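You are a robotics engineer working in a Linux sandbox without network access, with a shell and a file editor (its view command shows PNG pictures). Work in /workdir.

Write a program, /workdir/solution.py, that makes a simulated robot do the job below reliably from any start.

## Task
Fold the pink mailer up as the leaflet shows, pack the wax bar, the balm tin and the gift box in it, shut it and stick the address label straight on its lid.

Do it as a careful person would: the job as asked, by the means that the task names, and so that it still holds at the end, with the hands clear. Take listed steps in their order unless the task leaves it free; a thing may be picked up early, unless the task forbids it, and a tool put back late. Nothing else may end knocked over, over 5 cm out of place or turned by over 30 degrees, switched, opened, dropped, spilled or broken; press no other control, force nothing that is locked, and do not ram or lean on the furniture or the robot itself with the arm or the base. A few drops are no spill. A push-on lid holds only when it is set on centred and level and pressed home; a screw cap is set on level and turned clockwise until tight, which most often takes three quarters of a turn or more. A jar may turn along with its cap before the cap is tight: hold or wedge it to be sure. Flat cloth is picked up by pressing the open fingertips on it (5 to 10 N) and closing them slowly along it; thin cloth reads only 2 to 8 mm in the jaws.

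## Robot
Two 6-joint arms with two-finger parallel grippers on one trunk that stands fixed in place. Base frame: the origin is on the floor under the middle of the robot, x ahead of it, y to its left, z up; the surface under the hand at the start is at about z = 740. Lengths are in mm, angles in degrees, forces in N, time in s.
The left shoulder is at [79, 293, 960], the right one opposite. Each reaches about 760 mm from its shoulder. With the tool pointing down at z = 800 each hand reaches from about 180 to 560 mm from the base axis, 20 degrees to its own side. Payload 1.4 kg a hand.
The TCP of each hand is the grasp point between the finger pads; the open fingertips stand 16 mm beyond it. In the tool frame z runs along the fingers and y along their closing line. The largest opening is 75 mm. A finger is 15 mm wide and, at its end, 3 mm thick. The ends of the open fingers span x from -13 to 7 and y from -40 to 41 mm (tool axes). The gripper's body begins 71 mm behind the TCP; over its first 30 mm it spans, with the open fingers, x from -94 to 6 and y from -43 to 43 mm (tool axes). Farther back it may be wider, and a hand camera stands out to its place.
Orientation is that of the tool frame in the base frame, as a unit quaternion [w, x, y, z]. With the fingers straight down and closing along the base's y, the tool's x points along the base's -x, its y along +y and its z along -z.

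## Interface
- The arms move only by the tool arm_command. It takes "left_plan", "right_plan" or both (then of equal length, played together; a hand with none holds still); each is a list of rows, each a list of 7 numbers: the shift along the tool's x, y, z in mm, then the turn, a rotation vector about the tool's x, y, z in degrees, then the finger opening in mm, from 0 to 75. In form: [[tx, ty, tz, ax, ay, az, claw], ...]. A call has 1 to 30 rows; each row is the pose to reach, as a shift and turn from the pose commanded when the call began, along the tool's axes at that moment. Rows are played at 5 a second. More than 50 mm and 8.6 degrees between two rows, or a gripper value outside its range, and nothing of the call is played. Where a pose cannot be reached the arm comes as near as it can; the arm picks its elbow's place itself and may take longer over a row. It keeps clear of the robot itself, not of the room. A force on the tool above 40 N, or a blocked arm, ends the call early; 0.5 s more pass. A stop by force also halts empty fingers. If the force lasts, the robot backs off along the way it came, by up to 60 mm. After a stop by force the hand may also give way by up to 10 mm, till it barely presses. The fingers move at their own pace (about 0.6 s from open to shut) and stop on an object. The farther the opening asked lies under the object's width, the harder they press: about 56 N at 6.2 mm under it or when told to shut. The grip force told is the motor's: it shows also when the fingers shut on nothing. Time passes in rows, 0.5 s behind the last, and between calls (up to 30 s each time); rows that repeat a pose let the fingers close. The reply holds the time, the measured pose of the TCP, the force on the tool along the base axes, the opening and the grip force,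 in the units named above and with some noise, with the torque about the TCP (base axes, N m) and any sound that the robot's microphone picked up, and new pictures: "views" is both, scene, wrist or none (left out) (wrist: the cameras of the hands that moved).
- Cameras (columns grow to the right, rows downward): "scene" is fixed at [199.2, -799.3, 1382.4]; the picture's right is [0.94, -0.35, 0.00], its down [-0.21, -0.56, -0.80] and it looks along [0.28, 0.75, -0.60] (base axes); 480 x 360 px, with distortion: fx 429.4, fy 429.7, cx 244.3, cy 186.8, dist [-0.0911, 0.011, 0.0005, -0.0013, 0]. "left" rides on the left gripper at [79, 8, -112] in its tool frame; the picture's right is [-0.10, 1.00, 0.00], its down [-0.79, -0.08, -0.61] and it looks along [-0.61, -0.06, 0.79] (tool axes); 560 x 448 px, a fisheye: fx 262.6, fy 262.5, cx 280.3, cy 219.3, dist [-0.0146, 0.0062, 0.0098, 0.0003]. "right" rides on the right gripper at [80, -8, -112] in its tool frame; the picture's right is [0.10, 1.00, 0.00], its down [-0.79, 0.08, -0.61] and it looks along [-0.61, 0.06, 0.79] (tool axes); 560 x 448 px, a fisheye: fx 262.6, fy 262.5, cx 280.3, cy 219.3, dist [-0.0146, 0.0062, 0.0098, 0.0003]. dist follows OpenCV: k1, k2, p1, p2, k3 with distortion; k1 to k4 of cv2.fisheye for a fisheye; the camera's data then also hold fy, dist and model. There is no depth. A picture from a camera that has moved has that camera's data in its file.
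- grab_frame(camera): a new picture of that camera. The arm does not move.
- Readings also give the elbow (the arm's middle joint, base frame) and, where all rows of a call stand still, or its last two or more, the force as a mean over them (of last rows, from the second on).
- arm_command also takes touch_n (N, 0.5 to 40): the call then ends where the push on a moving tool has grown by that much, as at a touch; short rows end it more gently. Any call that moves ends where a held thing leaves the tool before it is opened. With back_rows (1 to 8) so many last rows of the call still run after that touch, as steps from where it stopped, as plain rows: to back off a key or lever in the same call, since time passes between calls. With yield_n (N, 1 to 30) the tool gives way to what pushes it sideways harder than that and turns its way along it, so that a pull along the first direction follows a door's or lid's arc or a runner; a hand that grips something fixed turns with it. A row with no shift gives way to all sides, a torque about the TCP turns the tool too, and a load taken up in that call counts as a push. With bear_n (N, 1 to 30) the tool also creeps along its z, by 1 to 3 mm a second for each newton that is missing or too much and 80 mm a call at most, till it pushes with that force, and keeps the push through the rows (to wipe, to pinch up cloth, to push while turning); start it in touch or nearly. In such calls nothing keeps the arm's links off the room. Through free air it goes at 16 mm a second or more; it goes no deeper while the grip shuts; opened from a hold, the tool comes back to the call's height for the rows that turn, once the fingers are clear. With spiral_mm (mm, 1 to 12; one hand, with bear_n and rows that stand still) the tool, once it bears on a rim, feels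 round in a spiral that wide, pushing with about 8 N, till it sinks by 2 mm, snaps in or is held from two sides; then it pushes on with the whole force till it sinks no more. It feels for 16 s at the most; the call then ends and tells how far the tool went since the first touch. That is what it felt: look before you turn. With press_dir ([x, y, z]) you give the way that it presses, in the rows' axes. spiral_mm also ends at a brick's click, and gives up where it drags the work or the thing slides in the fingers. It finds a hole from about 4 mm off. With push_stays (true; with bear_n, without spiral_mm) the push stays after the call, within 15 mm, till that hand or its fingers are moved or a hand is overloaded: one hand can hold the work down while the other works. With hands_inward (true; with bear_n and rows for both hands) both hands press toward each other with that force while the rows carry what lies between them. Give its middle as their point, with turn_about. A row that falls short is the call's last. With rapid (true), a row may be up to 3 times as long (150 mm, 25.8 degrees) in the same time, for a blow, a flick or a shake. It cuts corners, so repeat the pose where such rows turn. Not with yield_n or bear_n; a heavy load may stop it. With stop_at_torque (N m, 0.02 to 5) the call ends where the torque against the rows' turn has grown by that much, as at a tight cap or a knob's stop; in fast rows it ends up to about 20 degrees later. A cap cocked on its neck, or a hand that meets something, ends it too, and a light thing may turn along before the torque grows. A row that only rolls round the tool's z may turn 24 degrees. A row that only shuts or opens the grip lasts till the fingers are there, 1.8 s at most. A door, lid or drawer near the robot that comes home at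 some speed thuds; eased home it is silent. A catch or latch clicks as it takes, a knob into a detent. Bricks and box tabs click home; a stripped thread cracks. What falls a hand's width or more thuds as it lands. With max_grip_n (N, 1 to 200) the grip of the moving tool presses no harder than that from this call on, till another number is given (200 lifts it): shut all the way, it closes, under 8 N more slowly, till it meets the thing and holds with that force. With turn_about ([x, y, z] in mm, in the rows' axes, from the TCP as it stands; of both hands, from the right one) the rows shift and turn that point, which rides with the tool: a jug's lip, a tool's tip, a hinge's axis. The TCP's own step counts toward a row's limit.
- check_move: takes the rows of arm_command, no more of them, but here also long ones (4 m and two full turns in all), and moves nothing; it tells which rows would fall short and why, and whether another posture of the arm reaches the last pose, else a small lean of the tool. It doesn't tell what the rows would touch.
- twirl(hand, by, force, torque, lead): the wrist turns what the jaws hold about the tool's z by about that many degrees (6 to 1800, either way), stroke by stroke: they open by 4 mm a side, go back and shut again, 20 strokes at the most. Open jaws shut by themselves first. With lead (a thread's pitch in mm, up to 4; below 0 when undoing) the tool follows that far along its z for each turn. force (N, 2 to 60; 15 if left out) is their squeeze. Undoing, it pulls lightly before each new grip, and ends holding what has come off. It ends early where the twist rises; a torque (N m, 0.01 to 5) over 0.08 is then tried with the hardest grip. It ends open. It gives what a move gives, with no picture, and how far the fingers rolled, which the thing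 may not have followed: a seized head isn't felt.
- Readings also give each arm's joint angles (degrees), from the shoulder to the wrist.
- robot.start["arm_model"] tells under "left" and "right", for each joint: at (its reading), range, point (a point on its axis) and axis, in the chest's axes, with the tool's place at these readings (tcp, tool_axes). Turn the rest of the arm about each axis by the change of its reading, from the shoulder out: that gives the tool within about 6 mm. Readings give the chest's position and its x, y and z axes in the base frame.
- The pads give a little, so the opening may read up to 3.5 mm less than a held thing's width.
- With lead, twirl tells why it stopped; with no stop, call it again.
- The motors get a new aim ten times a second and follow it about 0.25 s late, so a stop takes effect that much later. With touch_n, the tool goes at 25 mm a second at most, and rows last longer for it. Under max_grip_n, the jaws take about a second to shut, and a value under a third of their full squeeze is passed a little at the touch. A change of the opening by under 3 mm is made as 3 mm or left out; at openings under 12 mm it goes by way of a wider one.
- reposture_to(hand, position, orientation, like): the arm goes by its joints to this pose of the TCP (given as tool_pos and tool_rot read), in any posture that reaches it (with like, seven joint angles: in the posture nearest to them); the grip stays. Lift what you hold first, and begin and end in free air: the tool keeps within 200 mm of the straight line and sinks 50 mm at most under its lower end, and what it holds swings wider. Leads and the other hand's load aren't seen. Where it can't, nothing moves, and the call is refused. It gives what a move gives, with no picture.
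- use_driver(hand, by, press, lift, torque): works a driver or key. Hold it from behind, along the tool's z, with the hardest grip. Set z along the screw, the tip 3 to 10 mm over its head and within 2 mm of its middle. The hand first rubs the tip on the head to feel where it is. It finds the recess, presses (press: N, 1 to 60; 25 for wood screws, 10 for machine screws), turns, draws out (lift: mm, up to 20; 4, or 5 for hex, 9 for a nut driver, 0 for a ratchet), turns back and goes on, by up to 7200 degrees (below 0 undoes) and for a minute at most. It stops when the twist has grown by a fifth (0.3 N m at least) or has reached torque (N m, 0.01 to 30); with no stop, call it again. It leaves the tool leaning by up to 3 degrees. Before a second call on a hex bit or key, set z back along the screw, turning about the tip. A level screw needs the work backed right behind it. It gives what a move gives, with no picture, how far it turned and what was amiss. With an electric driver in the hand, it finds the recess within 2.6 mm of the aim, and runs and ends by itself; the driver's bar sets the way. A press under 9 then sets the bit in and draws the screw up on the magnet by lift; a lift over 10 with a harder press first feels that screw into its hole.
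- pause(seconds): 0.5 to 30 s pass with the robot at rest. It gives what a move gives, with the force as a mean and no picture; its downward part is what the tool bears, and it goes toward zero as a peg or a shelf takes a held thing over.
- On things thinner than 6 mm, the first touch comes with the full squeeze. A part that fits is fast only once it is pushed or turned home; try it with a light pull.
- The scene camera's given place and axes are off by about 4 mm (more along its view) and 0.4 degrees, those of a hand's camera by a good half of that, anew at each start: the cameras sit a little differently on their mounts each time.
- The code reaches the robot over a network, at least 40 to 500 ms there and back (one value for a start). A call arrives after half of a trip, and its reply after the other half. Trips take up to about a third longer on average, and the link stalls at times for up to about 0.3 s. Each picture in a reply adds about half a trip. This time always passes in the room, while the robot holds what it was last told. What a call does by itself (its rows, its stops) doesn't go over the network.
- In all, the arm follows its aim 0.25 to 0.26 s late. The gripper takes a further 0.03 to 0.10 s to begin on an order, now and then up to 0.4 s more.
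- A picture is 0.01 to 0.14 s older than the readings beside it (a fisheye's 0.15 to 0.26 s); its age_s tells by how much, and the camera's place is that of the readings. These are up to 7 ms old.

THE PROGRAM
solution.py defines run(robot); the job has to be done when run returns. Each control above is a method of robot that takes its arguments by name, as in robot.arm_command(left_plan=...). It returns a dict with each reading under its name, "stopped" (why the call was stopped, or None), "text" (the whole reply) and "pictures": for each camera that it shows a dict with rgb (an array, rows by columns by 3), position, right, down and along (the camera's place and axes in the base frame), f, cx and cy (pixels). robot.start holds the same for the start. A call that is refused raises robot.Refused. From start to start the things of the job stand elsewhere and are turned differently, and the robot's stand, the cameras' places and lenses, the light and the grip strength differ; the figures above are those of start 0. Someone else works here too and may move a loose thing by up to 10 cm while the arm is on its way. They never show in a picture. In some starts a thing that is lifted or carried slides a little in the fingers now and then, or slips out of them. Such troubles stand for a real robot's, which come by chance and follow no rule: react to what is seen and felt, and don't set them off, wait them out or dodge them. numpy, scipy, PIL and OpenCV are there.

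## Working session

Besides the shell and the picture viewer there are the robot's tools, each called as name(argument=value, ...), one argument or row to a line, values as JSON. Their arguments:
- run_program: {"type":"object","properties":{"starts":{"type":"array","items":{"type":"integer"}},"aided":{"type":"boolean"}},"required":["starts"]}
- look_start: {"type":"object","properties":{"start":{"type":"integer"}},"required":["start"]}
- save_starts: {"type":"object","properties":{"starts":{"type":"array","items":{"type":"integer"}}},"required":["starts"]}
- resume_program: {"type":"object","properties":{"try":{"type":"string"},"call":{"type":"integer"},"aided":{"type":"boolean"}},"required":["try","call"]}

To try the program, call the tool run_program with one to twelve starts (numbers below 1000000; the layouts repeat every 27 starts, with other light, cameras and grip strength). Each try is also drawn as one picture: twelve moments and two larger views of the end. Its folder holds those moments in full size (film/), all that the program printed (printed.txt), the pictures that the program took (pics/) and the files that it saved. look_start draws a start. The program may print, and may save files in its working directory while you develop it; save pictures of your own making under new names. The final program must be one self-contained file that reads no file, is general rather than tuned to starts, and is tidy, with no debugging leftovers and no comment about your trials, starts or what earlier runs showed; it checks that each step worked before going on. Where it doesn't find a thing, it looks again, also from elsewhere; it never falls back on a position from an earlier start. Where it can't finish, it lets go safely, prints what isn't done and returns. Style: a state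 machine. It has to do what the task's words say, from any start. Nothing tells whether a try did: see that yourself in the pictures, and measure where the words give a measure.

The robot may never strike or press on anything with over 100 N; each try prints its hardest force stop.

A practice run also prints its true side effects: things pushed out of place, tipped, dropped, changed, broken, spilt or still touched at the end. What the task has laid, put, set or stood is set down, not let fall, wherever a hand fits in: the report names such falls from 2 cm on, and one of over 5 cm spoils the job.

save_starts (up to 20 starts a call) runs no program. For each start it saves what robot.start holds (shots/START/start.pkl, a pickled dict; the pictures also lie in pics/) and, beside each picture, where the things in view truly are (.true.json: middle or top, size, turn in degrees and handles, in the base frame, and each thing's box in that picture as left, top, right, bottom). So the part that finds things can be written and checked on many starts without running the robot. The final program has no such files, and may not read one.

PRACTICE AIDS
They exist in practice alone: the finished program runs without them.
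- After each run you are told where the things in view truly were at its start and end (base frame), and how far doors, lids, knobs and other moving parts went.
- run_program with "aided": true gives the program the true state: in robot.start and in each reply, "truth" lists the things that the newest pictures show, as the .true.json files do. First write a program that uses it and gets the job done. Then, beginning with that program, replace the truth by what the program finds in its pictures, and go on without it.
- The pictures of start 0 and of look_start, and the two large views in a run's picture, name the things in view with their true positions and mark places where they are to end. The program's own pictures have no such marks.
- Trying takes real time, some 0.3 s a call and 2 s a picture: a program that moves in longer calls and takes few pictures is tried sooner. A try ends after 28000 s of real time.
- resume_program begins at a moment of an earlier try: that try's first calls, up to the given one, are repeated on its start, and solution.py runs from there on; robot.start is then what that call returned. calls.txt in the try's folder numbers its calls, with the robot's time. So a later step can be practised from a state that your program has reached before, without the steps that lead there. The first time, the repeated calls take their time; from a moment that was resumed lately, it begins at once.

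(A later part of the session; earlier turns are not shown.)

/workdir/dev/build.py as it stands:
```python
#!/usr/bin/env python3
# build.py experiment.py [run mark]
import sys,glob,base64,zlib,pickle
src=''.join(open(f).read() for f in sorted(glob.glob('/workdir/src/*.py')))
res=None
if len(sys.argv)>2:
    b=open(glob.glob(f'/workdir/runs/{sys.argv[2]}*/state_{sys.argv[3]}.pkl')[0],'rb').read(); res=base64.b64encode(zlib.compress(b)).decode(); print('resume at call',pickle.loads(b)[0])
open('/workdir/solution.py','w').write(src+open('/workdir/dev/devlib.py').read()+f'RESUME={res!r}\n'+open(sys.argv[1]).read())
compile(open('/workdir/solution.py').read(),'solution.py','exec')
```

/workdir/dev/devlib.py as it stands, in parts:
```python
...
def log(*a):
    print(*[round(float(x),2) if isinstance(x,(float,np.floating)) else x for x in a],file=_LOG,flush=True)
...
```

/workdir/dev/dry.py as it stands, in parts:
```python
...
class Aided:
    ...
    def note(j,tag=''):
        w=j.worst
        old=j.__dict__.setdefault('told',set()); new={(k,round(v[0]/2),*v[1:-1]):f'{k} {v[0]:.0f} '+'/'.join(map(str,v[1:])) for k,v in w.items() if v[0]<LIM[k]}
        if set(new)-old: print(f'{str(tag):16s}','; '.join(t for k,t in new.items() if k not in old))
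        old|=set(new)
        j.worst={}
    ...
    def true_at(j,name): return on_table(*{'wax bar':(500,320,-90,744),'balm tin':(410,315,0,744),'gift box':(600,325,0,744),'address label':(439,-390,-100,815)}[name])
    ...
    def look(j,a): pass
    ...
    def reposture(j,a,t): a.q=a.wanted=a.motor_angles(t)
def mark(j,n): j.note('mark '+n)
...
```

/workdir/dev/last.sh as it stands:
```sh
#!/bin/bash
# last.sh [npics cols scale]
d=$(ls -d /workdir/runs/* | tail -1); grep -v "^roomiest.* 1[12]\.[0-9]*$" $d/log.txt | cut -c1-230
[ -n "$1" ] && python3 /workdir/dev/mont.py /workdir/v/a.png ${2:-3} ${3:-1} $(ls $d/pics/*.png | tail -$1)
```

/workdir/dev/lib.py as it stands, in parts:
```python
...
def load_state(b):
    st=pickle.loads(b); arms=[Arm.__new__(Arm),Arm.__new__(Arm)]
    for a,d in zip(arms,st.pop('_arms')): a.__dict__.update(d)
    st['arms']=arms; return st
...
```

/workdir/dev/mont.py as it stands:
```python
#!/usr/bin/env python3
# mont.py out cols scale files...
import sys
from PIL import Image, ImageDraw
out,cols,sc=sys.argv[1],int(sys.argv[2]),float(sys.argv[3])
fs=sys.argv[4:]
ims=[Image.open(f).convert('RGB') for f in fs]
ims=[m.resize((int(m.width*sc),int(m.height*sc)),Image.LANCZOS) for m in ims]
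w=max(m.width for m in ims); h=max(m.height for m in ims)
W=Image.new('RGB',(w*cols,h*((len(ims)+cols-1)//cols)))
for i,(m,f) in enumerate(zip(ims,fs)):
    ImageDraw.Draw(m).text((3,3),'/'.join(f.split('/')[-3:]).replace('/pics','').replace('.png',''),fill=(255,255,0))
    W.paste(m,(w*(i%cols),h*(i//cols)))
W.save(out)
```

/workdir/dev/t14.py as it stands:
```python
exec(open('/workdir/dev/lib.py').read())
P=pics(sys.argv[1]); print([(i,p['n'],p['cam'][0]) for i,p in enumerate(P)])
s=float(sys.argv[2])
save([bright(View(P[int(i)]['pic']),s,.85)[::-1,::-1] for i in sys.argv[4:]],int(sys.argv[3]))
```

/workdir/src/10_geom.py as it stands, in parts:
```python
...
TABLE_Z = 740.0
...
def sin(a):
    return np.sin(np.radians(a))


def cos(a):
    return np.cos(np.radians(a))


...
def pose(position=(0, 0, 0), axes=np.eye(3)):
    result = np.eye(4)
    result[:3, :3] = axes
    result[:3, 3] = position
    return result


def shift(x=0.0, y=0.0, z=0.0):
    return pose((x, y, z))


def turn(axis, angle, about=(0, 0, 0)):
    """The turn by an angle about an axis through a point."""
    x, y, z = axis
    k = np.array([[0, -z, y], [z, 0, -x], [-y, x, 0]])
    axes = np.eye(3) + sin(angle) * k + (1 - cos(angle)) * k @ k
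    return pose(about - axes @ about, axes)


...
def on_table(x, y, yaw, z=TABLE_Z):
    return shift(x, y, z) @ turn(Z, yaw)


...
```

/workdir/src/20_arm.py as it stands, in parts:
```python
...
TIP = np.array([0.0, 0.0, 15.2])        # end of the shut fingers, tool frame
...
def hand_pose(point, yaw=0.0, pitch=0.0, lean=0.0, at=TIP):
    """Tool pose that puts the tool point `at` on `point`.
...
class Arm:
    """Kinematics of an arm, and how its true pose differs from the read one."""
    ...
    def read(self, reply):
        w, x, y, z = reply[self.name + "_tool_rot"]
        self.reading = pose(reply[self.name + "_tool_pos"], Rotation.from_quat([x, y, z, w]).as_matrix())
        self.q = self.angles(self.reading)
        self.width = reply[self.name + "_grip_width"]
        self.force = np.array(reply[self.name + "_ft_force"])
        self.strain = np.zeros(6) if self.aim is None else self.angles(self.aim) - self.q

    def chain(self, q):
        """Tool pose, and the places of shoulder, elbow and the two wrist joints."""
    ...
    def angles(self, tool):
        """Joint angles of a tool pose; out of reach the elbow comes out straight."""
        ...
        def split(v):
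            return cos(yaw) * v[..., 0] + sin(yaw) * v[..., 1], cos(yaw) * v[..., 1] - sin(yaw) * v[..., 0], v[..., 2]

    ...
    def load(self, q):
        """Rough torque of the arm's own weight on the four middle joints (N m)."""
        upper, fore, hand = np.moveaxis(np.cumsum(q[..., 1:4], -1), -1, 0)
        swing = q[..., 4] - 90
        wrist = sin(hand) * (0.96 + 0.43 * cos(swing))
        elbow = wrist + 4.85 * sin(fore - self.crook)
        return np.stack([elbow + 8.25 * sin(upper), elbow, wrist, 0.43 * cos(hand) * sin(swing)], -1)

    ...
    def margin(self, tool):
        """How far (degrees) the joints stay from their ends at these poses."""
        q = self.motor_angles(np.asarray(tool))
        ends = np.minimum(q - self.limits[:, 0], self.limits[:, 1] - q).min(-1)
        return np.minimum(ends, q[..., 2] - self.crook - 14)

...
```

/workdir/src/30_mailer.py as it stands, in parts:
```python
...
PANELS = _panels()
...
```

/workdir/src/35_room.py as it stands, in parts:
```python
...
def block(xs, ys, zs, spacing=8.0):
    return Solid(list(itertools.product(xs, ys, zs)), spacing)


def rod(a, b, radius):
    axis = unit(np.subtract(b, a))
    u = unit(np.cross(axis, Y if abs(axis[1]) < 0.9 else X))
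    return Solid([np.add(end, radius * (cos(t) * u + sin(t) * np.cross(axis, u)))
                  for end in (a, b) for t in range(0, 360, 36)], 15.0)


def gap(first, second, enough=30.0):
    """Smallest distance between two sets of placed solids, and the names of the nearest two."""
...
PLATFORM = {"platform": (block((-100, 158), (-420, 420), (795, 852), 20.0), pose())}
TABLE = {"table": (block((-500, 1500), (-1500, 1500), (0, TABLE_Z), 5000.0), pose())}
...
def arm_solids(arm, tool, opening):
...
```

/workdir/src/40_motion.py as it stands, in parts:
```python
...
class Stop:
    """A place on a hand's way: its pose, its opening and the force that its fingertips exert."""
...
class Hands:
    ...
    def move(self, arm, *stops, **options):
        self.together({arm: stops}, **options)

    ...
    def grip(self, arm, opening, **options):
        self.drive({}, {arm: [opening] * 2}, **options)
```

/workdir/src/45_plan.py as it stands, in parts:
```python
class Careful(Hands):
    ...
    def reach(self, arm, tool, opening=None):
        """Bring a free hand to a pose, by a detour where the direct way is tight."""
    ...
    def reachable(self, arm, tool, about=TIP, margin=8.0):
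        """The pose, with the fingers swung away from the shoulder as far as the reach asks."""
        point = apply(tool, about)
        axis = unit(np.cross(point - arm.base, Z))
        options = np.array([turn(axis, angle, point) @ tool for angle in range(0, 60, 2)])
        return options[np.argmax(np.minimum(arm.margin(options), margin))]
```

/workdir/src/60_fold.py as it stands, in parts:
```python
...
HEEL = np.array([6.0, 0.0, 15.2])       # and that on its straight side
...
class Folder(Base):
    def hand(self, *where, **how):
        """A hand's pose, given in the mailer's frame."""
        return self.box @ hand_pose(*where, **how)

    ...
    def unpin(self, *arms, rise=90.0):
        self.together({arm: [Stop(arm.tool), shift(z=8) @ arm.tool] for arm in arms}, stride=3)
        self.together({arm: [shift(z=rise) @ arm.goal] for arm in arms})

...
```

View /workdir/v/a.png

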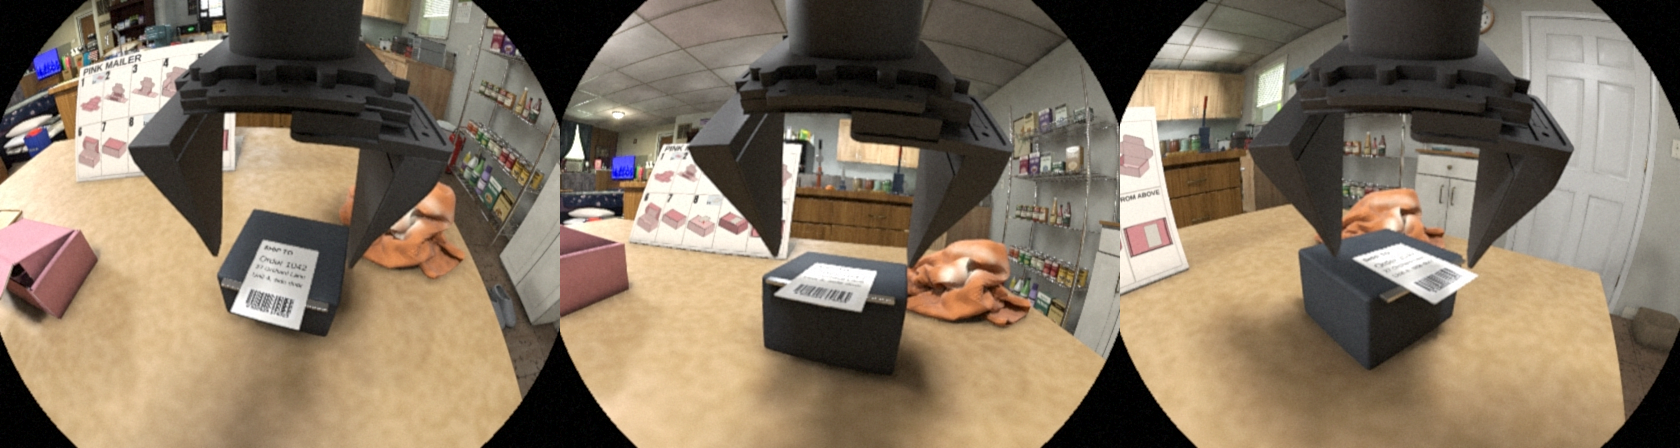

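resume_program(
  try="047_start13",
  call=346,
  aided=true,
)

```text
start 13: the program ran to its end; ended at 949 s after 40 calls; force stops 0; side effects: none; picture: runs/049_start13/film.png
truly, at the start (base frame, mm): pink mailer middle [380.0, -39.0, 741.0], turned -100.0 degrees; wax bar middle [434.0, 320.0, 753.0], turned -90.0 degrees; pink mailer inside top [384.0, -39.0, 743.0], turned -100.0 degrees; balm tin middle [346.0, 315.0, 753.0], turned -79.0 degrees; gift box middle [522.0, 325.0, 753.0], turned -83.0 degrees; address label middle [439.0, -390.0, 815.0], turned -100.0 degrees; pink mailer left inner wall middle [415.0, 155.0, 741.0], turned to 0.0 degrees (shut 90.0, open 0.0); pink mailer left wall top middle [409.0, 121.0, 741.0], turned to 0.0 degrees (shut 90.0, open 0.0); pink mailer left front ear middle [315.0, 90.0, 741.0], turned to -0.0 degrees (shut 90.0, open 0.0); order tray middle [434.0, 320.0, 744.0], turned -87.0 degrees; pink mailer left outer wall middle [403.0, 85.0, 741.0], turned to -0.0 degrees (shut 90.0, open 0.0); label feeder middle [476.0, -396.0, 777.0], turned -100.0 degrees; pink mailer left back ear middle [487.0, 59.0, 741.0], turned to 0.0 degrees (shut 90.0, open 0.0); pink mailer right inner wall middle [345.0, -233.0, 741.0], turned to 0.0 degrees (shut 90.0, open 0.0); pink mailer front wall middle [293.0, -23.0, 741.0], turned to 0.0 degrees (shut 90.0, open 0.0); pink mailer right wall top middle [351.0, -198.0, 741.0], turned to 0.0 degrees (shut 90.0, open 0.0)
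truly, at the end (base frame, mm): pink mailer middle [419.0, -4.0, 741.0], turned -94.0 degrees; address label middle [439.0, -390.0, 815.0], turned -100.0 degrees; pink mailer lid middle [420.0, -4.0, 804.0], turned to 91.2 degrees (shut 90.0, open 0.0); pink mailer left wall top middle [425.0, 86.0, 807.0], turned to 88.5 degrees (shut 90.0, open 0.0); pink mailer right wall top middle [414.0, -94.0, 807.0], turned to 88.8 degrees (shut 90.0, open 0.0); pink mailer front wall middle [362.0, -1.0, 774.0], turned to 89.3 degrees (shut 90.0, open 0.0); pink mailer tuck flap middle [365.0, -1.0, 773.0], turned to 88.4 degrees (shut 90.0, open 0.0); pink mailer right lid wing middle [415.0, -86.0, 780.0], turned to 89.1 degrees (shut 90.0, open 0.0); pink mailer right front ear middle [382.0, -92.0, 773.0], turned to 89.5 degrees (shut 90.0, open 0.0); pink mailer right inner wall middle [414.0, -90.0, 775.0], turned to 90.5 degrees (shut 90.0, open 0.0); pink mailer left lid wing middle [426.0, 78.0, 780.0], turned to 89.1 degrees (shut 90.0, open 0.0); pink mailer right outer wall middle [413.0, -97.0, 774.0], turned to 89.6 degrees (shut 90.0, open 0.0); pink mailer back wall middle [475.0, -8.0, 774.0], turned to 91.1 degrees (shut 90.0, open 0.0); pink mailer left outer wall middle [425.0, 89.0, 774.0], turned to 89.6 degrees (shut 90.0, open 0.0); pink mailer left inner wall middle [425.0, 82.0, 775.0], turned to 90.9 degrees (shut 90.0, open 0.0); order tray middle [434.0, 320.0, 744.0], turned -87.0 degrees
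truly, parts that move: pink mailer left inner wall turns from 90 (shut) to 0 (open) degrees: 0 at the start, 0 to 90.9 on the way, 90.9 at the end; pink mailer left wall top turns from 90 (shut) to 0 (open) degrees: 0 at the start, 0 to 88.5 on the way, 88.5 at the end; pink mailer left front ear turns from 90 (shut) to 0 (open) degrees: -0 at the start, -0 to -0 on the way, -0 at the end; pink mailer left outer wall turns from 90 (shut) to 0 (open) degrees: -0 at the start, -0 to 90.3 on the way, 89.6 at the end; pink mailer left back ear turns from 90 (shut) to 0 (open) degrees: 0 at the start, 0 to 0 on the way, 0 at the end; pink mailer right inner wall turns from 90 (shut) to 0 (open) degrees: 0 at the start, 0 to 90.5 on the way, 90.5 at the end; pink mailer front wall turns from 90 (shut) to 0 (open) degrees: 0 at the start, 0 to 89.5 on the way, 89.3 at the end; pink mailer right wall top turns from 90 (shut) to 0 (open) degrees: 0 at the start, 0 to 88.9 on the way, 88.8 at the end
```

```bash
cd /workdir && dev/last.sh
```

```text
[350] seen  [420.4   0.3] -3.37 front=90 back=91 lid=45 tuck=53 LW=88 LO=90 LT=88 LI=91 RW=88 RO=90 RT=89
[352] touch [419.0, -4.0, 741.0] -4.0 0 front=90 back=91 lid=45 tuck=54 LW=88 LO=90 LT=88 LI=91 RW=88 RO=90 RT=89 | l (-12,86,74) (-1,-1,1) F(0,0,20) w61 r (-31,-6,144) (-1,-1,0) F(0,0,2) w74
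[353] ('steer', array([ 1.8, -0.1, -1.7])) tuck=67 | r (-29,-7,137) (1,-1,-2) F(0,1,1) w74
[354] ('steer', array([ 2.5, -0.3, -1.5])) tuck=77 | r (-26,-7,131) (3,-2,0) F(0,1,1) w74
[355] ('steer', array([ 2.9, -0.1, -1.5])) tuck=87 | r (-21,-7,126) (5,-2,1) F(-1,0,3) w74
[356] ('steer', array([ 3.2,  0. , -1.6])) tuck=97 | r (-16,-5,122) (5,0,2) F(-2,-1,3) w74
[357] ('steer', array([ 2.7, -0. , -1.4])) lid=48 tuck=100 | r (-16,-5,117) (1,0,2) F(-2,-1,3) w74
[358] ('steer', array([ 3.2,  0.3, -1.9])) tuck=109 | r (-11,-5,113) (1,0,2) F(-3,-1,4) w74
[359] ('steer', array([ 3.9,  0.5, -2.5])) lid=49 tuck=121 | r (-3,-6,110) (3,0,1) F(-2,-1,3) w74
[360] ('steer', array([ 3.5,  0.6, -2.4]))  | r (-3,-5,109) (3,0,1) F(-3,0,2) w74
[361] ('steer', array([ 3.5,  0.6, -2.4])) back=90 lid=47 tuck=124 | r (-13,-5,106) (6,0,2) F(0,0,1) w46
[362] ('steer', array([-2.2, -0.3, -0.9])) back=91 lid=58 tuck=112 | r (-23,-5,97) (-4,0,-1) F(2,-1,2) w48
[363] ('steer', array([-1.6, -0.1, -1.4])) lid=62 tuck=107 | r (-26,-5,91) (-7,0,0) F(-3,-1,6) w52
[364] ('steer', array([ 0.2,  0.8, -3.1])) lid=65 tuck=116 | r (-20,-5,84) (-1,1,-1) F(-2,1,3) w54
[365] ('steer', array([ 0.1,  0.4, -2.7])) lid=66 | r (-19,-5,81) (-2,1,0) F(-2,-1,5) w57
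[366] ('steer', array([ 0.6,  0.6, -3.2]))  | r (-19,-5,81) (-2,0,0) F(-3,-1,4) w57
[367] eased tuck=105 | r (-28,-4,83) (0,1,1) F(2,1,-1) w66
[368] off  | r (-29,-5,151) (0,0,-1) F(1,1,-1) w72
[370] seen  [420.6   0.1] -3.34 front=90 back=91 lid=65 tuck=105 LW=89 LO=90 LT=88 LI=91 RFE=90 RW=88 RO=90 RT=89
== mark tucked 370 t 886.2
[372] pressing lid=65 RFE=90 | r (-16,-5,116) (-1,1,-1) F(1,0,1) w0
[373] pressing lid=78 tuck=100 | r (-27,-9,86) (-2,-3,-6) F(1,-1,2) w0
[374] pressing lid=85 tuck=95 | r (-29,-9,76) (-1,-3,-4) F(1,-1,4) w0
[375] pressing lid=91 tuck=88 | r (-30,-9,66) (-1,-3,-3) F(0,-1,7) w0
[376] 8  | r (-29,-9,66) (0,-3,-2) F(2,-1,10) w0
[377] 14  | r (-29,-9,66) (0,-3,-2) F(2,0,18) w0
[382] seen  [420.5   0. ] -3.33 front=89 back=91 lid=91 tuck=88 LO=90 LT=88 LI=91 RFE=90 RW=89 RO=90 RT=89 RI=90
[386] seen  [420.6  -0.4] -3.41 front=89 back=91 lid=91 tuck=88 LW=89 LO=90 LT=88 LI=91 RFE=90 RW=89 RO=90 RT=89 RI=90
== mark shut 386 t 948.4
== mark end 386 t 948.4
real 145.18 cpu 2.16 pics 6
```

```bash
cd /workdir && cat dev/layouts.py; ls shots | tr '\n' ' '; cat > dev/t17.py <<'E'
exec(open('/workdir/dev/lib.py').read())
import json
lay={}
for f in glob.glob('/workdir/shots/*/**/*.true.json',recursive=True):
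    s=int(f.split('/')[3]); d=json.load(open(f))
    for t in (d if isinstance(d,list) else d.get('things',d)): lay.setdefault(s,{})[t['name']]=t
for s in sorted(lay): print(s,*[f"{n[:7]} {t['centre'][0]:.0f},{t['centre'][1]:.0f},{t['yaw']+90:.0f} |" for n in('pink mailer','order tray','label feeder','address label') for t in [lay[s].get(n)] if t], lay[s].get('orange t-shirt',{}).get('centre'))
pickle.dump(lay,open('/workdir/dev/layouts.pkl','wb'))
print({n for s in lay for n in lay[s] if 'pink' not in n})
E
python3 dev/t17.py
```

```text
exec(open('/workdir/dev/lib.py').read())
import json
LAY={}
for s in range(20):
    seen={}
    for f in glob.glob(f'/workdir/shots/{s}/pics/*.true.json'):
        d=json.load(open(f)); d=d if isinstance(d,list) else d.get('things',d)
        for t in d: seen.setdefault(t['name'],t)
    g=lambda n:on_table(*seen[n]['centre'][:2],seen[n]['yaw']+90) if n in seen else None
    LAY[s]=dict(box=g('pink mailer'),tray=g('order tray'),feeder=g('label feeder'),seen=seen)
0 1 10 11 12 13 14 15 16 17 18 19 2 3 4 5 6 7 8 9 0 pink ma 362,-96,17 | order t 435,245,14 | address 431,-420,36 | None
1 pink ma 430,-45,16 | order t 477,277,-3 | label f 510,-366,-2 | address 472,-365,-2 | [661.0, -569.0, 770.0]
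2 pink ma 358,-97,-10 | order t 405,232,5 | address 403,-415,11 | None
3 pink ma 412,-94,-20 | order t 451,249,6 | label f 457,-422,7 | address 419,-426,7 | [611.0, -619.0, 770.0]
4 pink ma 452,-150,4 | address 502,-453,-25 | None
5 pink ma 426,-121,-19 | order t 521,218,-26 | label f 510,-456,15 | address 473,-466,15 | [661.0, -669.0, 770.0]
6 pink ma 373,-148,25 | address 425,-460,-18 | None
7 pink ma 448,-64,16 | order t 529,263,4 | label f 552,-430,11 | address 515,-437,11 | [661.0, -619.0, 770.0]
8 pink ma 363,31,24 | order t 401,344,-13 | address 377,-346,10 | None
9 pink ma 339,42,-17 | address 394,-275,26 | None
10 pink ma 384,-99,-3 | address 437,-414,-7 | None
11 pink ma 441,-55,9 | address 507,-346,6 | None
12 pink ma 387,-116,24 | address 467,-447,9 | None
13 pink ma 380,-39,-10 | order t 434,320,3 | label f 476,-396,-10 | address 439,-390,-10 | None
14 pink ma 312,-18,16 | address 431,-332,-23 | None
15 pink ma 399,-10,-13 | order t 441,357,17 | label f 475,-320,-20 | address 439,-307,-20 | None
16 pink ma 462,-56,20 | order t 532,314,-2 | label f 570,-387,21 | address 535,-400,21 | None
17 pink ma 418,46,14 | order t 534,371,-2 | label f 548,-263,-30 | address 515,-244,-30 | [661.0, -469.0, 770.0]
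18 pink ma 429,-98,12 | address 503,-424,-27 | None
19 pink ma 387,24,-14 | order t 463,353,-3 | label f 502,-343,-16 | address 465,-332,-16 | [611.0, -519.0, 770.0]
{'orange t-shirt', 'balm tin', 'address label', 'wax bar', 'label feeder', 'order tray', 'gift box'}
```

```bash
cd /workdir && cat > dev/t18.py <<'E'
exec(open('/workdir/dev/lib.py').read())
lay=pickle.load(open('/workdir/dev/layouts.pkl','rb'))
n,st,truth,ang=pickle.load(open('/workdir/runs/018_start13/state_cal.pkl','rb')); st=load_state(pickle.dumps(st)); R=st['arms'][1]; R.errors=Arm.ERROR_MEAN.copy()
def hold(psi,sg,tilt): return shift(-30)@turn(Y,tilt)@turn(Z,psi)@turn(X,90*sg)@hand_pose((0,0,0),0,90)
def room(t):
    S=arm_solids(R,t,20); S.pop('forearm'); sh,el,_,_=R.chain(R.angles(t))[1]
    own={'col':(rod(R.base-108*Z,R.base+35*Z,45),pose()),'upper':(rod(sh,el,30),pose()),**PLATFORM,**TABLE}
    return min(R.margin(t),gap(S,own,60)[0]/2)
Ls=[on_table(*t['centre'][:2],t['yaw']+90,815) for s in sorted(lay) for t in [lay[s]['address label']]]
for tilt in (0,20,35):
  for sg in(1,-1):
    for psi in(-30,0,30,60):
        r=np.array([room(L@hold(psi,sg,tilt)) for L in Ls])
        print(tilt,sg,psi,'pick ok',(r>6).sum(),'min',round(r.min()),'place',[round(room(on_table(x,y,0,808)@hold(psi,sg,tilt))) for x in(410,480) for y in(-140,-20)])
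E
python3 dev/t18.py
```

```text
0 1 -30 pick ok 0 min -94 place [-25, -22, -26, -1]
0 1 0 pick ok 0 min -72 place [-63, -33, -44, -23]
0 1 30 pick ok 0 min -61 place [-61, -44, -39, -28]
0 1 60 pick ok 0 min -64 place [-36, -31, -18, -15]
0 -1 -30 pick ok 0 min -78 place [0, -58, -5, -1]
0 -1 0 pick ok 0 min -93 place [-40, -13, -29, -7]
0 -1 30 pick ok 0 min -72 place [-65, -35, -45, -25]
0 -1 60 pick ok 0 min -62 place [-59, -44, -38, -28]
20 1 -30 pick ok 3 min -76 place [-43, -47, -13, -47]
20 1 0 pick ok 9 min -28 place [-15, -2, -1, 7]
20 1 30 pick ok 15 min -21 place [-28, -13, -6, 1]
20 1 60 pick ok 8 min -53 place [-4, -13, 6, 3]
20 -1 -30 pick ok 7 min -43 place [15, 16, 16, 15]
20 -1 0 pick ok 6 min -65 place [7, 7, 17, 25]
20 -1 30 pick ok 2 min -53 place [-30, 1, -9, 8]
20 -1 60 pick ok 3 min -50 place [-30, -22, -7, -6]
35 1 -30 pick ok 12 min -54 place [-37, -59, -18, -42]
35 1 0 pick ok 18 min -8 place [6, -12, 12, -2]
35 1 30 pick ok 19 min 2 place [10, 8, 20, 12]
35 1 60 pick ok 12 min -47 place [3, 3, 3, 3]
35 -1 -30 pick ok 16 min -8 place [20, 20, 20, 20]
35 -1 0 pick ok 11 min -45 place [23, 23, 29, 29]
35 -1 30 pick ok 7 min -56 place [7, 23, 21, 28]
35 -1 60 pick ok 4 min -60 place [5, 0, 22, 14]
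```

```bash
cd /workdir && sed -i 's/for tilt in (0,20,35)/for tilt in (42,50)/; s/for psi in(-30,0,30,60)/for psi in(-20,0,20)/' dev/t18.py && python3 dev/t18.py && cat > src/85_label.py <<'E'


# ---------------------------------------------------------------- the label
# Its frame lies at its middle; x runs from its free end into the feeder.

LABEL_HALF = np.array([45.0, 30.0])
FEEDER_Z = TABLE_Z + 75


class Labeller(Closer):

    def on_label(self, at, x, z, tilt, opening):
        """The stop of a hand whose upper fingertip is at a place over the label."""
        tool = at @ shift(x, 0, z) @ turn(Y, tilt) @ turn(X, -90) @ hand_pose((0, 0, 0), 0, 90, 0, TIP - opening / 2 * Y)
        return Stop(tool, opening)
E
cat > exp/e17.py <<'E'
class Job(Aided,Labeller):
    def lab(j,t,*arms):
        for a in arms: j.look(a)
        j.note(t)
        if not DRY: log('     ',{k:v for k,v in j.robot.truth['address label'].items() if k!='name'})
def experiment(j):
    L,R=j.arms
    if DRY:
        j.angles={k:90 for k in PANELS}; j.things={'feeder':(block((-21,97),(-60,60),(-75,0)),j.true_at('address label')@turn(Z,90))}
        for a in j.arms: j.reposture(a,j.hand((0,a.side*90,150),-a.side*45,30)); a.opening=0
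    at=j.true_at('address label')@turn(Z,90); at[2,3]=FEEDER_Z
    j.reach(R,j.on_label(at,-60,40,45,30).tool,30)
    j.reach(L,j.reachable(L,hand_pose((390,-130,870),-85,50)),75)
    j.move(R,j.on_label(at,-31,3,45,30),stride=8); j.lab('at',L,R)
    j.move(R,*[j.on_label(at,-31,3,45,w) for w in(24,18,12,6,0)],max_grip_n=15); j.grip(R,0); j.lab('gripped',L,R)
    j.move(R,j.on_label(at,-22,27,45,0),stride=3); j.lab('half',L)
    j.move(R,j.on_label(at,-12,55,45,0),j.on_label(at,-12,85,45,0),stride=3); j.lab('off',L,R); mark(j,'label')
E
python3 dev/dry.py exp/e17.py 419 0 -3 && python3 dev/build.py exp/e17.py 049 shut
```

```text
42 1 -20 pick ok 15 min -34 place [-18, -38, -5, -25]
42 1 0 pick ok 19 min -10 place [4, -14, 11, -5]
42 1 20 pick ok 19 min 3 place [10, 1, 20, 6]
42 -1 -20 pick ok 15 min -20 place [29, 29, 29, 29]
42 -1 0 pick ok 11 min -44 place [29, 29, 29, 29]
42 -1 20 pick ok 11 min -54 place [15, 28, 28, 28]
50 1 -20 pick ok 17 min -31 place [-16, -35, -6, -24]
50 1 0 pick ok 19 min -11 place [4, -15, 9, -6]
50 1 20 pick ok 19 min 1 place [16, -2, 19, 4]
50 -1 -20 pick ok 16 min -22 place [29, 29, 29, 29]
50 -1 0 pick ok 12 min -41 place [30, 30, 30, 30]
50 -1 20 pick ok 11 min -62 place [21, 29, 29, 29]
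===== 419.0 0.0 -3.0
resume at call 386
```

resume_program(
  try="049_start13",
  call=386,
  aided=true,
)

```text
start 13: the program ran to its end; ended at 977 s after 14 calls; force stops 0; side effects: order label is still touched; picture: runs/050_start13/film.png
truly, at the start (base frame, mm): pink mailer middle [380.0, -39.0, 741.0], turned -100.0 degrees; wax bar middle [434.0, 320.0, 753.0], turned -90.0 degrees; pink mailer inside top [384.0, -39.0, 743.0], turned -100.0 degrees; balm tin middle [346.0, 315.0, 753.0], turned -79.0 degrees; gift box middle [522.0, 325.0, 753.0], turned -83.0 degrees; address label middle [439.0, -390.0, 815.0], turned -100.0 degrees; pink mailer left inner wall middle [415.0, 155.0, 741.0], turned to 0.0 degrees (shut 90.0, open 0.0); pink mailer left wall top middle [409.0, 121.0, 741.0], turned to 0.0 degrees (shut 90.0, open 0.0); pink mailer left front ear middle [315.0, 90.0, 741.0], turned to -0.0 degrees (shut 90.0, open 0.0); order tray middle [434.0, 320.0, 744.0], turned -87.0 degrees; pink mailer left outer wall middle [403.0, 85.0, 741.0], turned to -0.0 degrees (shut 90.0, open 0.0); label feeder middle [476.0, -396.0, 777.0], turned -100.0 degrees; pink mailer left back ear middle [487.0, 59.0, 741.0], turned to 0.0 degrees (shut 90.0, open 0.0); pink mailer right inner wall middle [345.0, -233.0, 741.0], turned to 0.0 degrees (shut 90.0, open 0.0); pink mailer front wall middle [293.0, -23.0, 741.0], turned to 0.0 degrees (shut 90.0, open 0.0); pink mailer right wall top middle [351.0, -198.0, 741.0], turned to 0.0 degrees (shut 90.0, open 0.0)
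truly, at the end (base frame, mm): address label middle [446.0, -392.0, 875.0], turned -100.0 degrees; pink mailer right wall top middle [414.0, -94.0, 807.0], turned to 88.8 degrees (shut 90.0, open 0.0); pink mailer right lid wing middle [415.0, -86.0, 780.0], turned to 89.1 degrees (shut 90.0, open 0.0); pink mailer right front ear middle [382.0, -92.0, 773.0], turned to 89.5 degrees (shut 90.0, open 0.0); pink mailer right outer wall middle [413.0, -97.0, 774.0], turned to 89.6 degrees (shut 90.0, open 0.0); pink mailer right inner wall middle [414.0, -90.0, 775.0], turned to 90.5 degrees (shut 90.0, open 0.0); pink mailer lid middle [420.0, -4.0, 804.0], turned to 91.2 degrees (shut 90.0, open 0.0); label feeder middle [476.0, -396.0, 777.0], turned -100.0 degrees; pink mailer tuck flap middle [365.0, -1.0, 773.0], turned to 88.4 degrees (shut 90.0, open 0.0); pink mailer front wall middle [362.0, -1.0, 774.0], turned to 89.3 degrees (shut 90.0, open 0.0); pink mailer back wall middle [475.0, -8.0, 774.0], turned to 91.1 degrees (shut 90.0, open 0.0); orange t-shirt middle [611.0, -569.0, 770.0], its own corners (two of the hem, then the upper outer ends) [[623.0, -601.0, 749.0], [629.0, -575.0, 741.0], [698.0, -511.0, 741.0], [512.0, -596.0, 742.0]], the middle of its top edge [595.0, -526.0, 742.0], 22% lying open; mailer leaflet middle [820.0, -47.0, 873.0], turned -83.0 degrees
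truly, parts that move: pink mailer left inner wall turns from 90 (shut) to 0 (open) degrees: 0 at the start, 0 to 90.9 on the way, 90.9 at the end; pink mailer left wall top turns from 90 (shut) to 0 (open) degrees: 0 at the start, 0 to 88.5 on the way, 88.5 at the end; pink mailer left front ear turns from 90 (shut) to 0 (open) degrees: -0 at the start, -0 to -0 on the way, -0 at the end; pink mailer left outer wall turns from 90 (shut) to 0 (open) degrees: -0 at the start, -0 to 90.3 on the way, 89.6 at the end; pink mailer left back ear turns from 90 (shut) to 0 (open) degrees: 0 at the start, 0 to 0 on the way, 0 at the end; pink mailer right inner wall turns from 90 (shut) to 0 (open) degrees: 0 at the start, 0 to 90.5 on the way, 90.5 at the end; pink mailer front wall turns from 90 (shut) to 0 (open) degrees: 0 at the start, 0 to 89.5 on the way, 89.3 at the end; pink mailer right wall top turns from 90 (shut) to 0 (open) degrees: 0 at the start, 0 to 88.9 on the way, 88.8 at the end
```

```bash
cd /workdir && dev/last.sh; python3 dev/t14.py 050 0.8 4 0 2 4 5 1 3 6
```

```text
[391] at [419.0, -4.0, 741.0] -4.0 0 front=89 back=91 lid=91 tuck=88 RFE=90 RW=89 RO=90 RT=89 RI=90 | l (-23,-131,130) (0,0,0) F(0,4,0) w75 r (2,-378,68) (0,1,1) F(-1,1,1) w30
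      {'centre': [439.0, -390.0, 815.0], 'size': [60.0, 90.0, 0.0], 'yaw': -100.0, 'tilt': 0, 'foot_top_z': [814.0, 816.0]}
[395] gripped  | r (18,-380,87) (5,0,9) F(1,0,0) w0
      {'centre': [443.0, -390.0, 826.0], 'size': [60.0, 90.0, 0.0], 'yaw': -100.0, 'tilt': 0, 'foot_top_z': [815.0, 836.0]}
[397] half  | r (22,-381,102) (0,1,0) F(-1,1,-2) w0
      {'centre': [446.0, -391.0, 833.0], 'size': [60.0, 90.0, 0.0], 'yaw': -100.0, 'tilt': 21, 'foot_top_z': [815.0, 852.0]}
[400] off  | r (33,-384,159) (1,-2,-1) F(-1,1,-1) w0
      {'centre': [446.0, -392.0, 875.0], 'size': [60.0, 90.0, 0.0], 'yaw': -100.0, 'tilt': 51, 'foot_top_z': [840.0, 909.0]}
== mark label 400 t 975.9
== mark end 400 t 975.9
real 35.32 cpu 1.93 pics 7
[(0, 390, 'l'), (1, 391, 'r'), (2, 394, 'l'), (3, 395, 'r'), (4, 397, 'l'), (5, 399, 'l'), (6, 400, 'r')]
```

View /workdir/v/a.png

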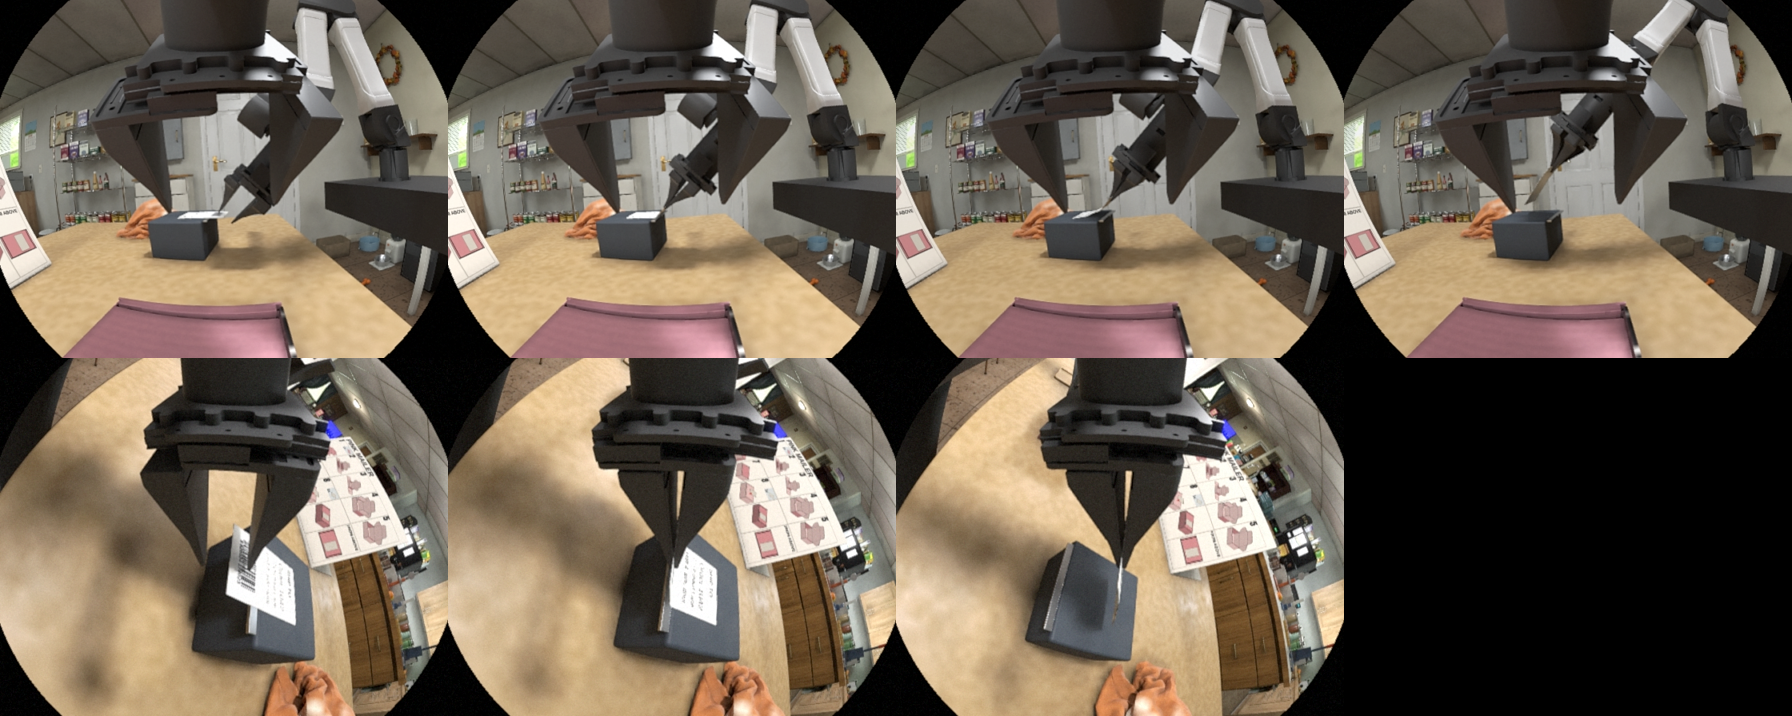

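```bash
cd /workdir && cat > exp/e18.py <<'E'
class Job(Aided,Labeller):
    def lab(j,t,*arms):
        for a in arms: j.look(a)
        j.note(t)
        if not DRY: log('     ',{k:v for k,v in j.robot.truth['address label'].items() if k not in('name','size')})
def experiment(j):
    L,R=j.arms
    if DRY:
        j.angles={k:90 for k in PANELS}; j.things={}
        j.reposture(L,j.reachable(L,hand_pose((390,-130,870),-85,50))); j.reposture(R,j.on_label(j.true_at('address label')@turn(Z,90),-12,85,45,0).tool); R.opening=0
    at=j.box@shift(2,-22,65.5)
    j.reach(L,j.hand((20,60,100),-90,40),30)
    def arc(a,tilt,rise=0): return j.on_label(at,45-77*cos(a),77*sin(a)+rise,tilt,0)
    j.reach(R,arc(38,32,35).tool); j.lab('over',L)
    j.move(R,arc(38,32,0),stride=3); j.lab('touch',L)
    j.move(R,arc(30,28),arc(22,24),arc(14,24),arc(6,24),stride=3); j.lab('laid',L,R)
    P=lambda x,z,f=0:Stop(at@hand_pose((x,0,z),-90,35,0,HEEL),None,-f*Z,{'lid':90})
    j.move(L,P(15,15),P(15,0),P(15,0,4),P(15,0,8),stride=5); j.lab('pressed',L,R); mark(j,'pressed')
    j.move(R,j.on_label(at,-32,14,24,10)); j.lab('open',L)
    j.move(R,j.on_label(at,-65,18,24,10),stride=3); j.lab('out',L,R)
    j.move(R,j.on_label(at,-80,50,40,10))
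    j.move(L,P(15,0,5),P(-25,0,5),stride=4); j.lab('wiped',L,R)
    j.unpin(L); j.lab('done',L,R)
E
python3 dev/dry.py exp/e18.py 420 0 -3 && python3 dev/build.py exp/e18.py 050 label
```

```text
===== 420.0 0.0 -3.0
open             finger -0 tip 1/lid/r/0
out              finger 2 tip 1/lid/r/0
done             finger -1 tip 1/lid/l/0
resume at call 400
```

resume_program(
  try="050_start13",
  call=400,
  aided=true,
)

```text
start 13: the program ran to its end; ended at 1030 s after 26 calls; force stops 0; side effects: none; picture: runs/051_start13/film.png
truly, at the start (base frame, mm): pink mailer middle [380.0, -39.0, 741.0], turned -100.0 degrees; wax bar middle [434.0, 320.0, 753.0], turned -90.0 degrees; pink mailer inside top [384.0, -39.0, 743.0], turned -100.0 degrees; balm tin middle [346.0, 315.0, 753.0], turned -79.0 degrees; gift box middle [522.0, 325.0, 753.0], turned -83.0 degrees; address label middle [439.0, -390.0, 815.0], turned -100.0 degrees; pink mailer left inner wall middle [415.0, 155.0, 741.0], turned to 0.0 degrees (shut 90.0, open 0.0); pink mailer left wall top middle [409.0, 121.0, 741.0], turned to 0.0 degrees (shut 90.0, open 0.0); pink mailer left front ear middle [315.0, 90.0, 741.0], turned to -0.0 degrees (shut 90.0, open 0.0); order tray middle [434.0, 320.0, 744.0], turned -87.0 degrees; pink mailer left outer wall middle [403.0, 85.0, 741.0], turned to -0.0 degrees (shut 90.0, open 0.0); label feeder middle [476.0, -396.0, 777.0], turned -100.0 degrees; pink mailer left back ear middle [487.0, 59.0, 741.0], turned to 0.0 degrees (shut 90.0, open 0.0); pink mailer right inner wall middle [345.0, -233.0, 741.0], turned to 0.0 degrees (shut 90.0, open 0.0); pink mailer front wall middle [293.0, -23.0, 741.0], turned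 to 0.0 degrees (shut 90.0, open 0.0); pink mailer right wall top middle [351.0, -198.0, 741.0], turned to 0.0 degrees (shut 90.0, open 0.0)
truly, at the end (base frame, mm): address label middle [415.0, -23.0, 807.0], turned -96.0 degrees; pink mailer front wall middle [361.0, 0.0, 774.0], turned to 89.2 degrees (shut 90.0, open 0.0); pink mailer tuck flap middle [364.0, 0.0, 773.0], turned to 88.4 degrees (shut 90.0, open 0.0); pink mailer lid middle [418.0, -4.0, 804.0], turned to 91.2 degrees (shut 90.0, open 0.0); pink mailer right wall top middle [411.0, -94.0, 807.0], turned to 88.8 degrees (shut 90.0, open 0.0); pink mailer right front ear middle [379.0, -92.0, 773.0], turned to 89.5 degrees (shut 90.0, open 0.0); pink mailer right lid wing middle [413.0, -86.0, 780.0], turned to 89.1 degrees (shut 90.0, open 0.0); pink mailer right inner wall middle [411.0, -90.0, 775.0], turned to 90.5 degrees (shut 90.0, open 0.0); pink mailer right outer wall middle [411.0, -97.0, 774.0], turned to 89.6 degrees (shut 90.0, open 0.0); pink mailer left wall top middle [424.0, 86.0, 807.0], turned to 88.5 degrees (shut 90.0, open 0.0); pink mailer left front ear middle [392.0, 88.0, 773.0], turned to 89.5 degrees (shut 90.0, open 0.0); pink mailer back wall middle [473.0, -8.0, 774.0], turned to 91.2 degrees (shut 90.0, open 0.0); pink mailer left lid wing middle [425.0, 78.0, 780.0], turned to 89.1 degrees (shut 90.0, open 0.0); pink mailer left inner wall middle [424.0, 82.0, 775.0], turned to 90.9 degrees (shut 90.0, open 0.0); pink mailer left outer wall middle [424.0, 89.0, 774.0], turned to 89.6 degrees (shut 90.0, open 0.0); order tray middle [434.0, 320.0, 744.0], turned -87.0 degrees
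truly, parts that move: pink mailer left inner wall turns from 90 (shut) to 0 (open) degrees: 0 at the start, 0 to 90.9 on the way, 90.9 at the end; pink mailer left wall top turns from 90 (shut) to 0 (open) degrees: 0 at the start, 0 to 88.5 on the way, 88.5 at the end; pink mailer left front ear turns from 90 (shut) to 0 (open) degrees: -0 at the start, -0 to 89.5 on the way, 89.5 at the end; pink mailer left outer wall turns from 90 (shut) to 0 (open) degrees: -0 at the start, -0 to 89.6 on the way, 89.6 at the end; pink mailer left back ear turns from 90 (shut) to 0 (open) degrees: 0 at the start, 0 to 89.5 on the way, 89.5 at the end; pink mailer right inner wall turns from 90 (shut) to 0 (open) degrees: 0 at the start, 0 to 90.5 on the way, 90.5 at the end; pink mailer front wall turns from 90 (shut) to 0 (open) degrees: 0 at the start, 0 to 89.3 on the way, 89.2 at the end; pink mailer right wall top turns from 90 (shut) to 0 (open) degrees: 0 at the start, 0 to 88.8 on the way, 88.8 at the end
```

```bash
cd /workdir && dev/last.sh; python3 dev/t14.py 051 0.8 4 1 2 4 6 7 9 11 12
```

```text
[405] over [419.0, -4.0, 741.0] -4.0 0 front=89 back=91 lid=91 LW=89 LO=90 LT=88 RO=90 RT=89 RI=90 | l (18,62,101) (-2,2,1) F(1,-1,-1) w30 r (-14,-22,147) (0,0,-1) F(0,-2,1) w0
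      {'centre': [427.0, -23.0, 868.0], 'yaw': -95.0, 'tilt': 39, 'foot_top_z': [840.0, 896.0]}
[407] touch  | r (-14,-21,112) (0,1,-1) F(-1,0,1) w0
      {'centre': [429.0, -24.0, 834.0], 'yaw': -94.0, 'tilt': 36, 'foot_top_z': [808.0, 860.0]}
[410] laid tuck=88 RFE=90 RW=89 | r (-30,-22,74) (0,0,1) F(1,1,0) w0
      {'centre': [418.0, -24.0, 813.0], 'yaw': -95.0, 'tilt': 2, 'foot_top_z': [807.0, 820.0]}
[413] pressed LBE=90 | l (16,-28,72) (-1,-2,3) F(-1,1,12) w30
      {'centre': [418.0, -24.0, 812.0], 'yaw': -95.0, 'tilt': 1, 'foot_top_z': [806.0, 819.0]}
== mark pressed 413 t 1008.7
[415] open  | r (-33,-22,74) (-1,0,-1) F(0,2,-1) w9
      {'centre': [417.0, -24.0, 810.0], 'yaw': -95.0, 'tilt': 2, 'foot_top_z': [805.0, 814.0]}
[418] out LI=91 | r (-66,-21,79) (-1,1,1) F(2,2,-1) w9
      {'centre': [417.0, -24.0, 807.0], 'yaw': -95.0, 'tilt': 2, 'foot_top_z': [804.0, 810.0]}
[422] wiped [417.0, -4.0, 741.0] -4.0 0  | l (-8,-23,70) (15,4,1) F(4,0,4) w30 r (-81,-23,112) (1,-1,1) F(0,-1,-1) w9
      {'centre': [415.0, -23.0, 806.0], 'yaw': -96.0, 'tilt': 2, 'foot_top_z': [804.0, 809.0]}
[426] done LFE=90 | l (-6,-21,169) (2,2,0) F(0,-1,-1) w30
      {'centre': [415.0, -23.0, 807.0], 'yaw': -96.0, 'tilt': 2, 'foot_top_z': [804.0, 809.0]}
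== mark end 426 t 1029.0
real 106.55 cpu 3.33 pics 13
[(0, 405, 'l'), (1, 407, 'l'), (2, 409, 'l'), (3, 410, 'r'), (4, 412, 'l'), (5, 413, 'r'), (6, 415, 'l'), (7, 417, 'l'), (8, 418, 'r'), (9, 421, 'l'), (10, 422, 'r'), (11, 425, 'l'), (12, 426, 'r')]
```

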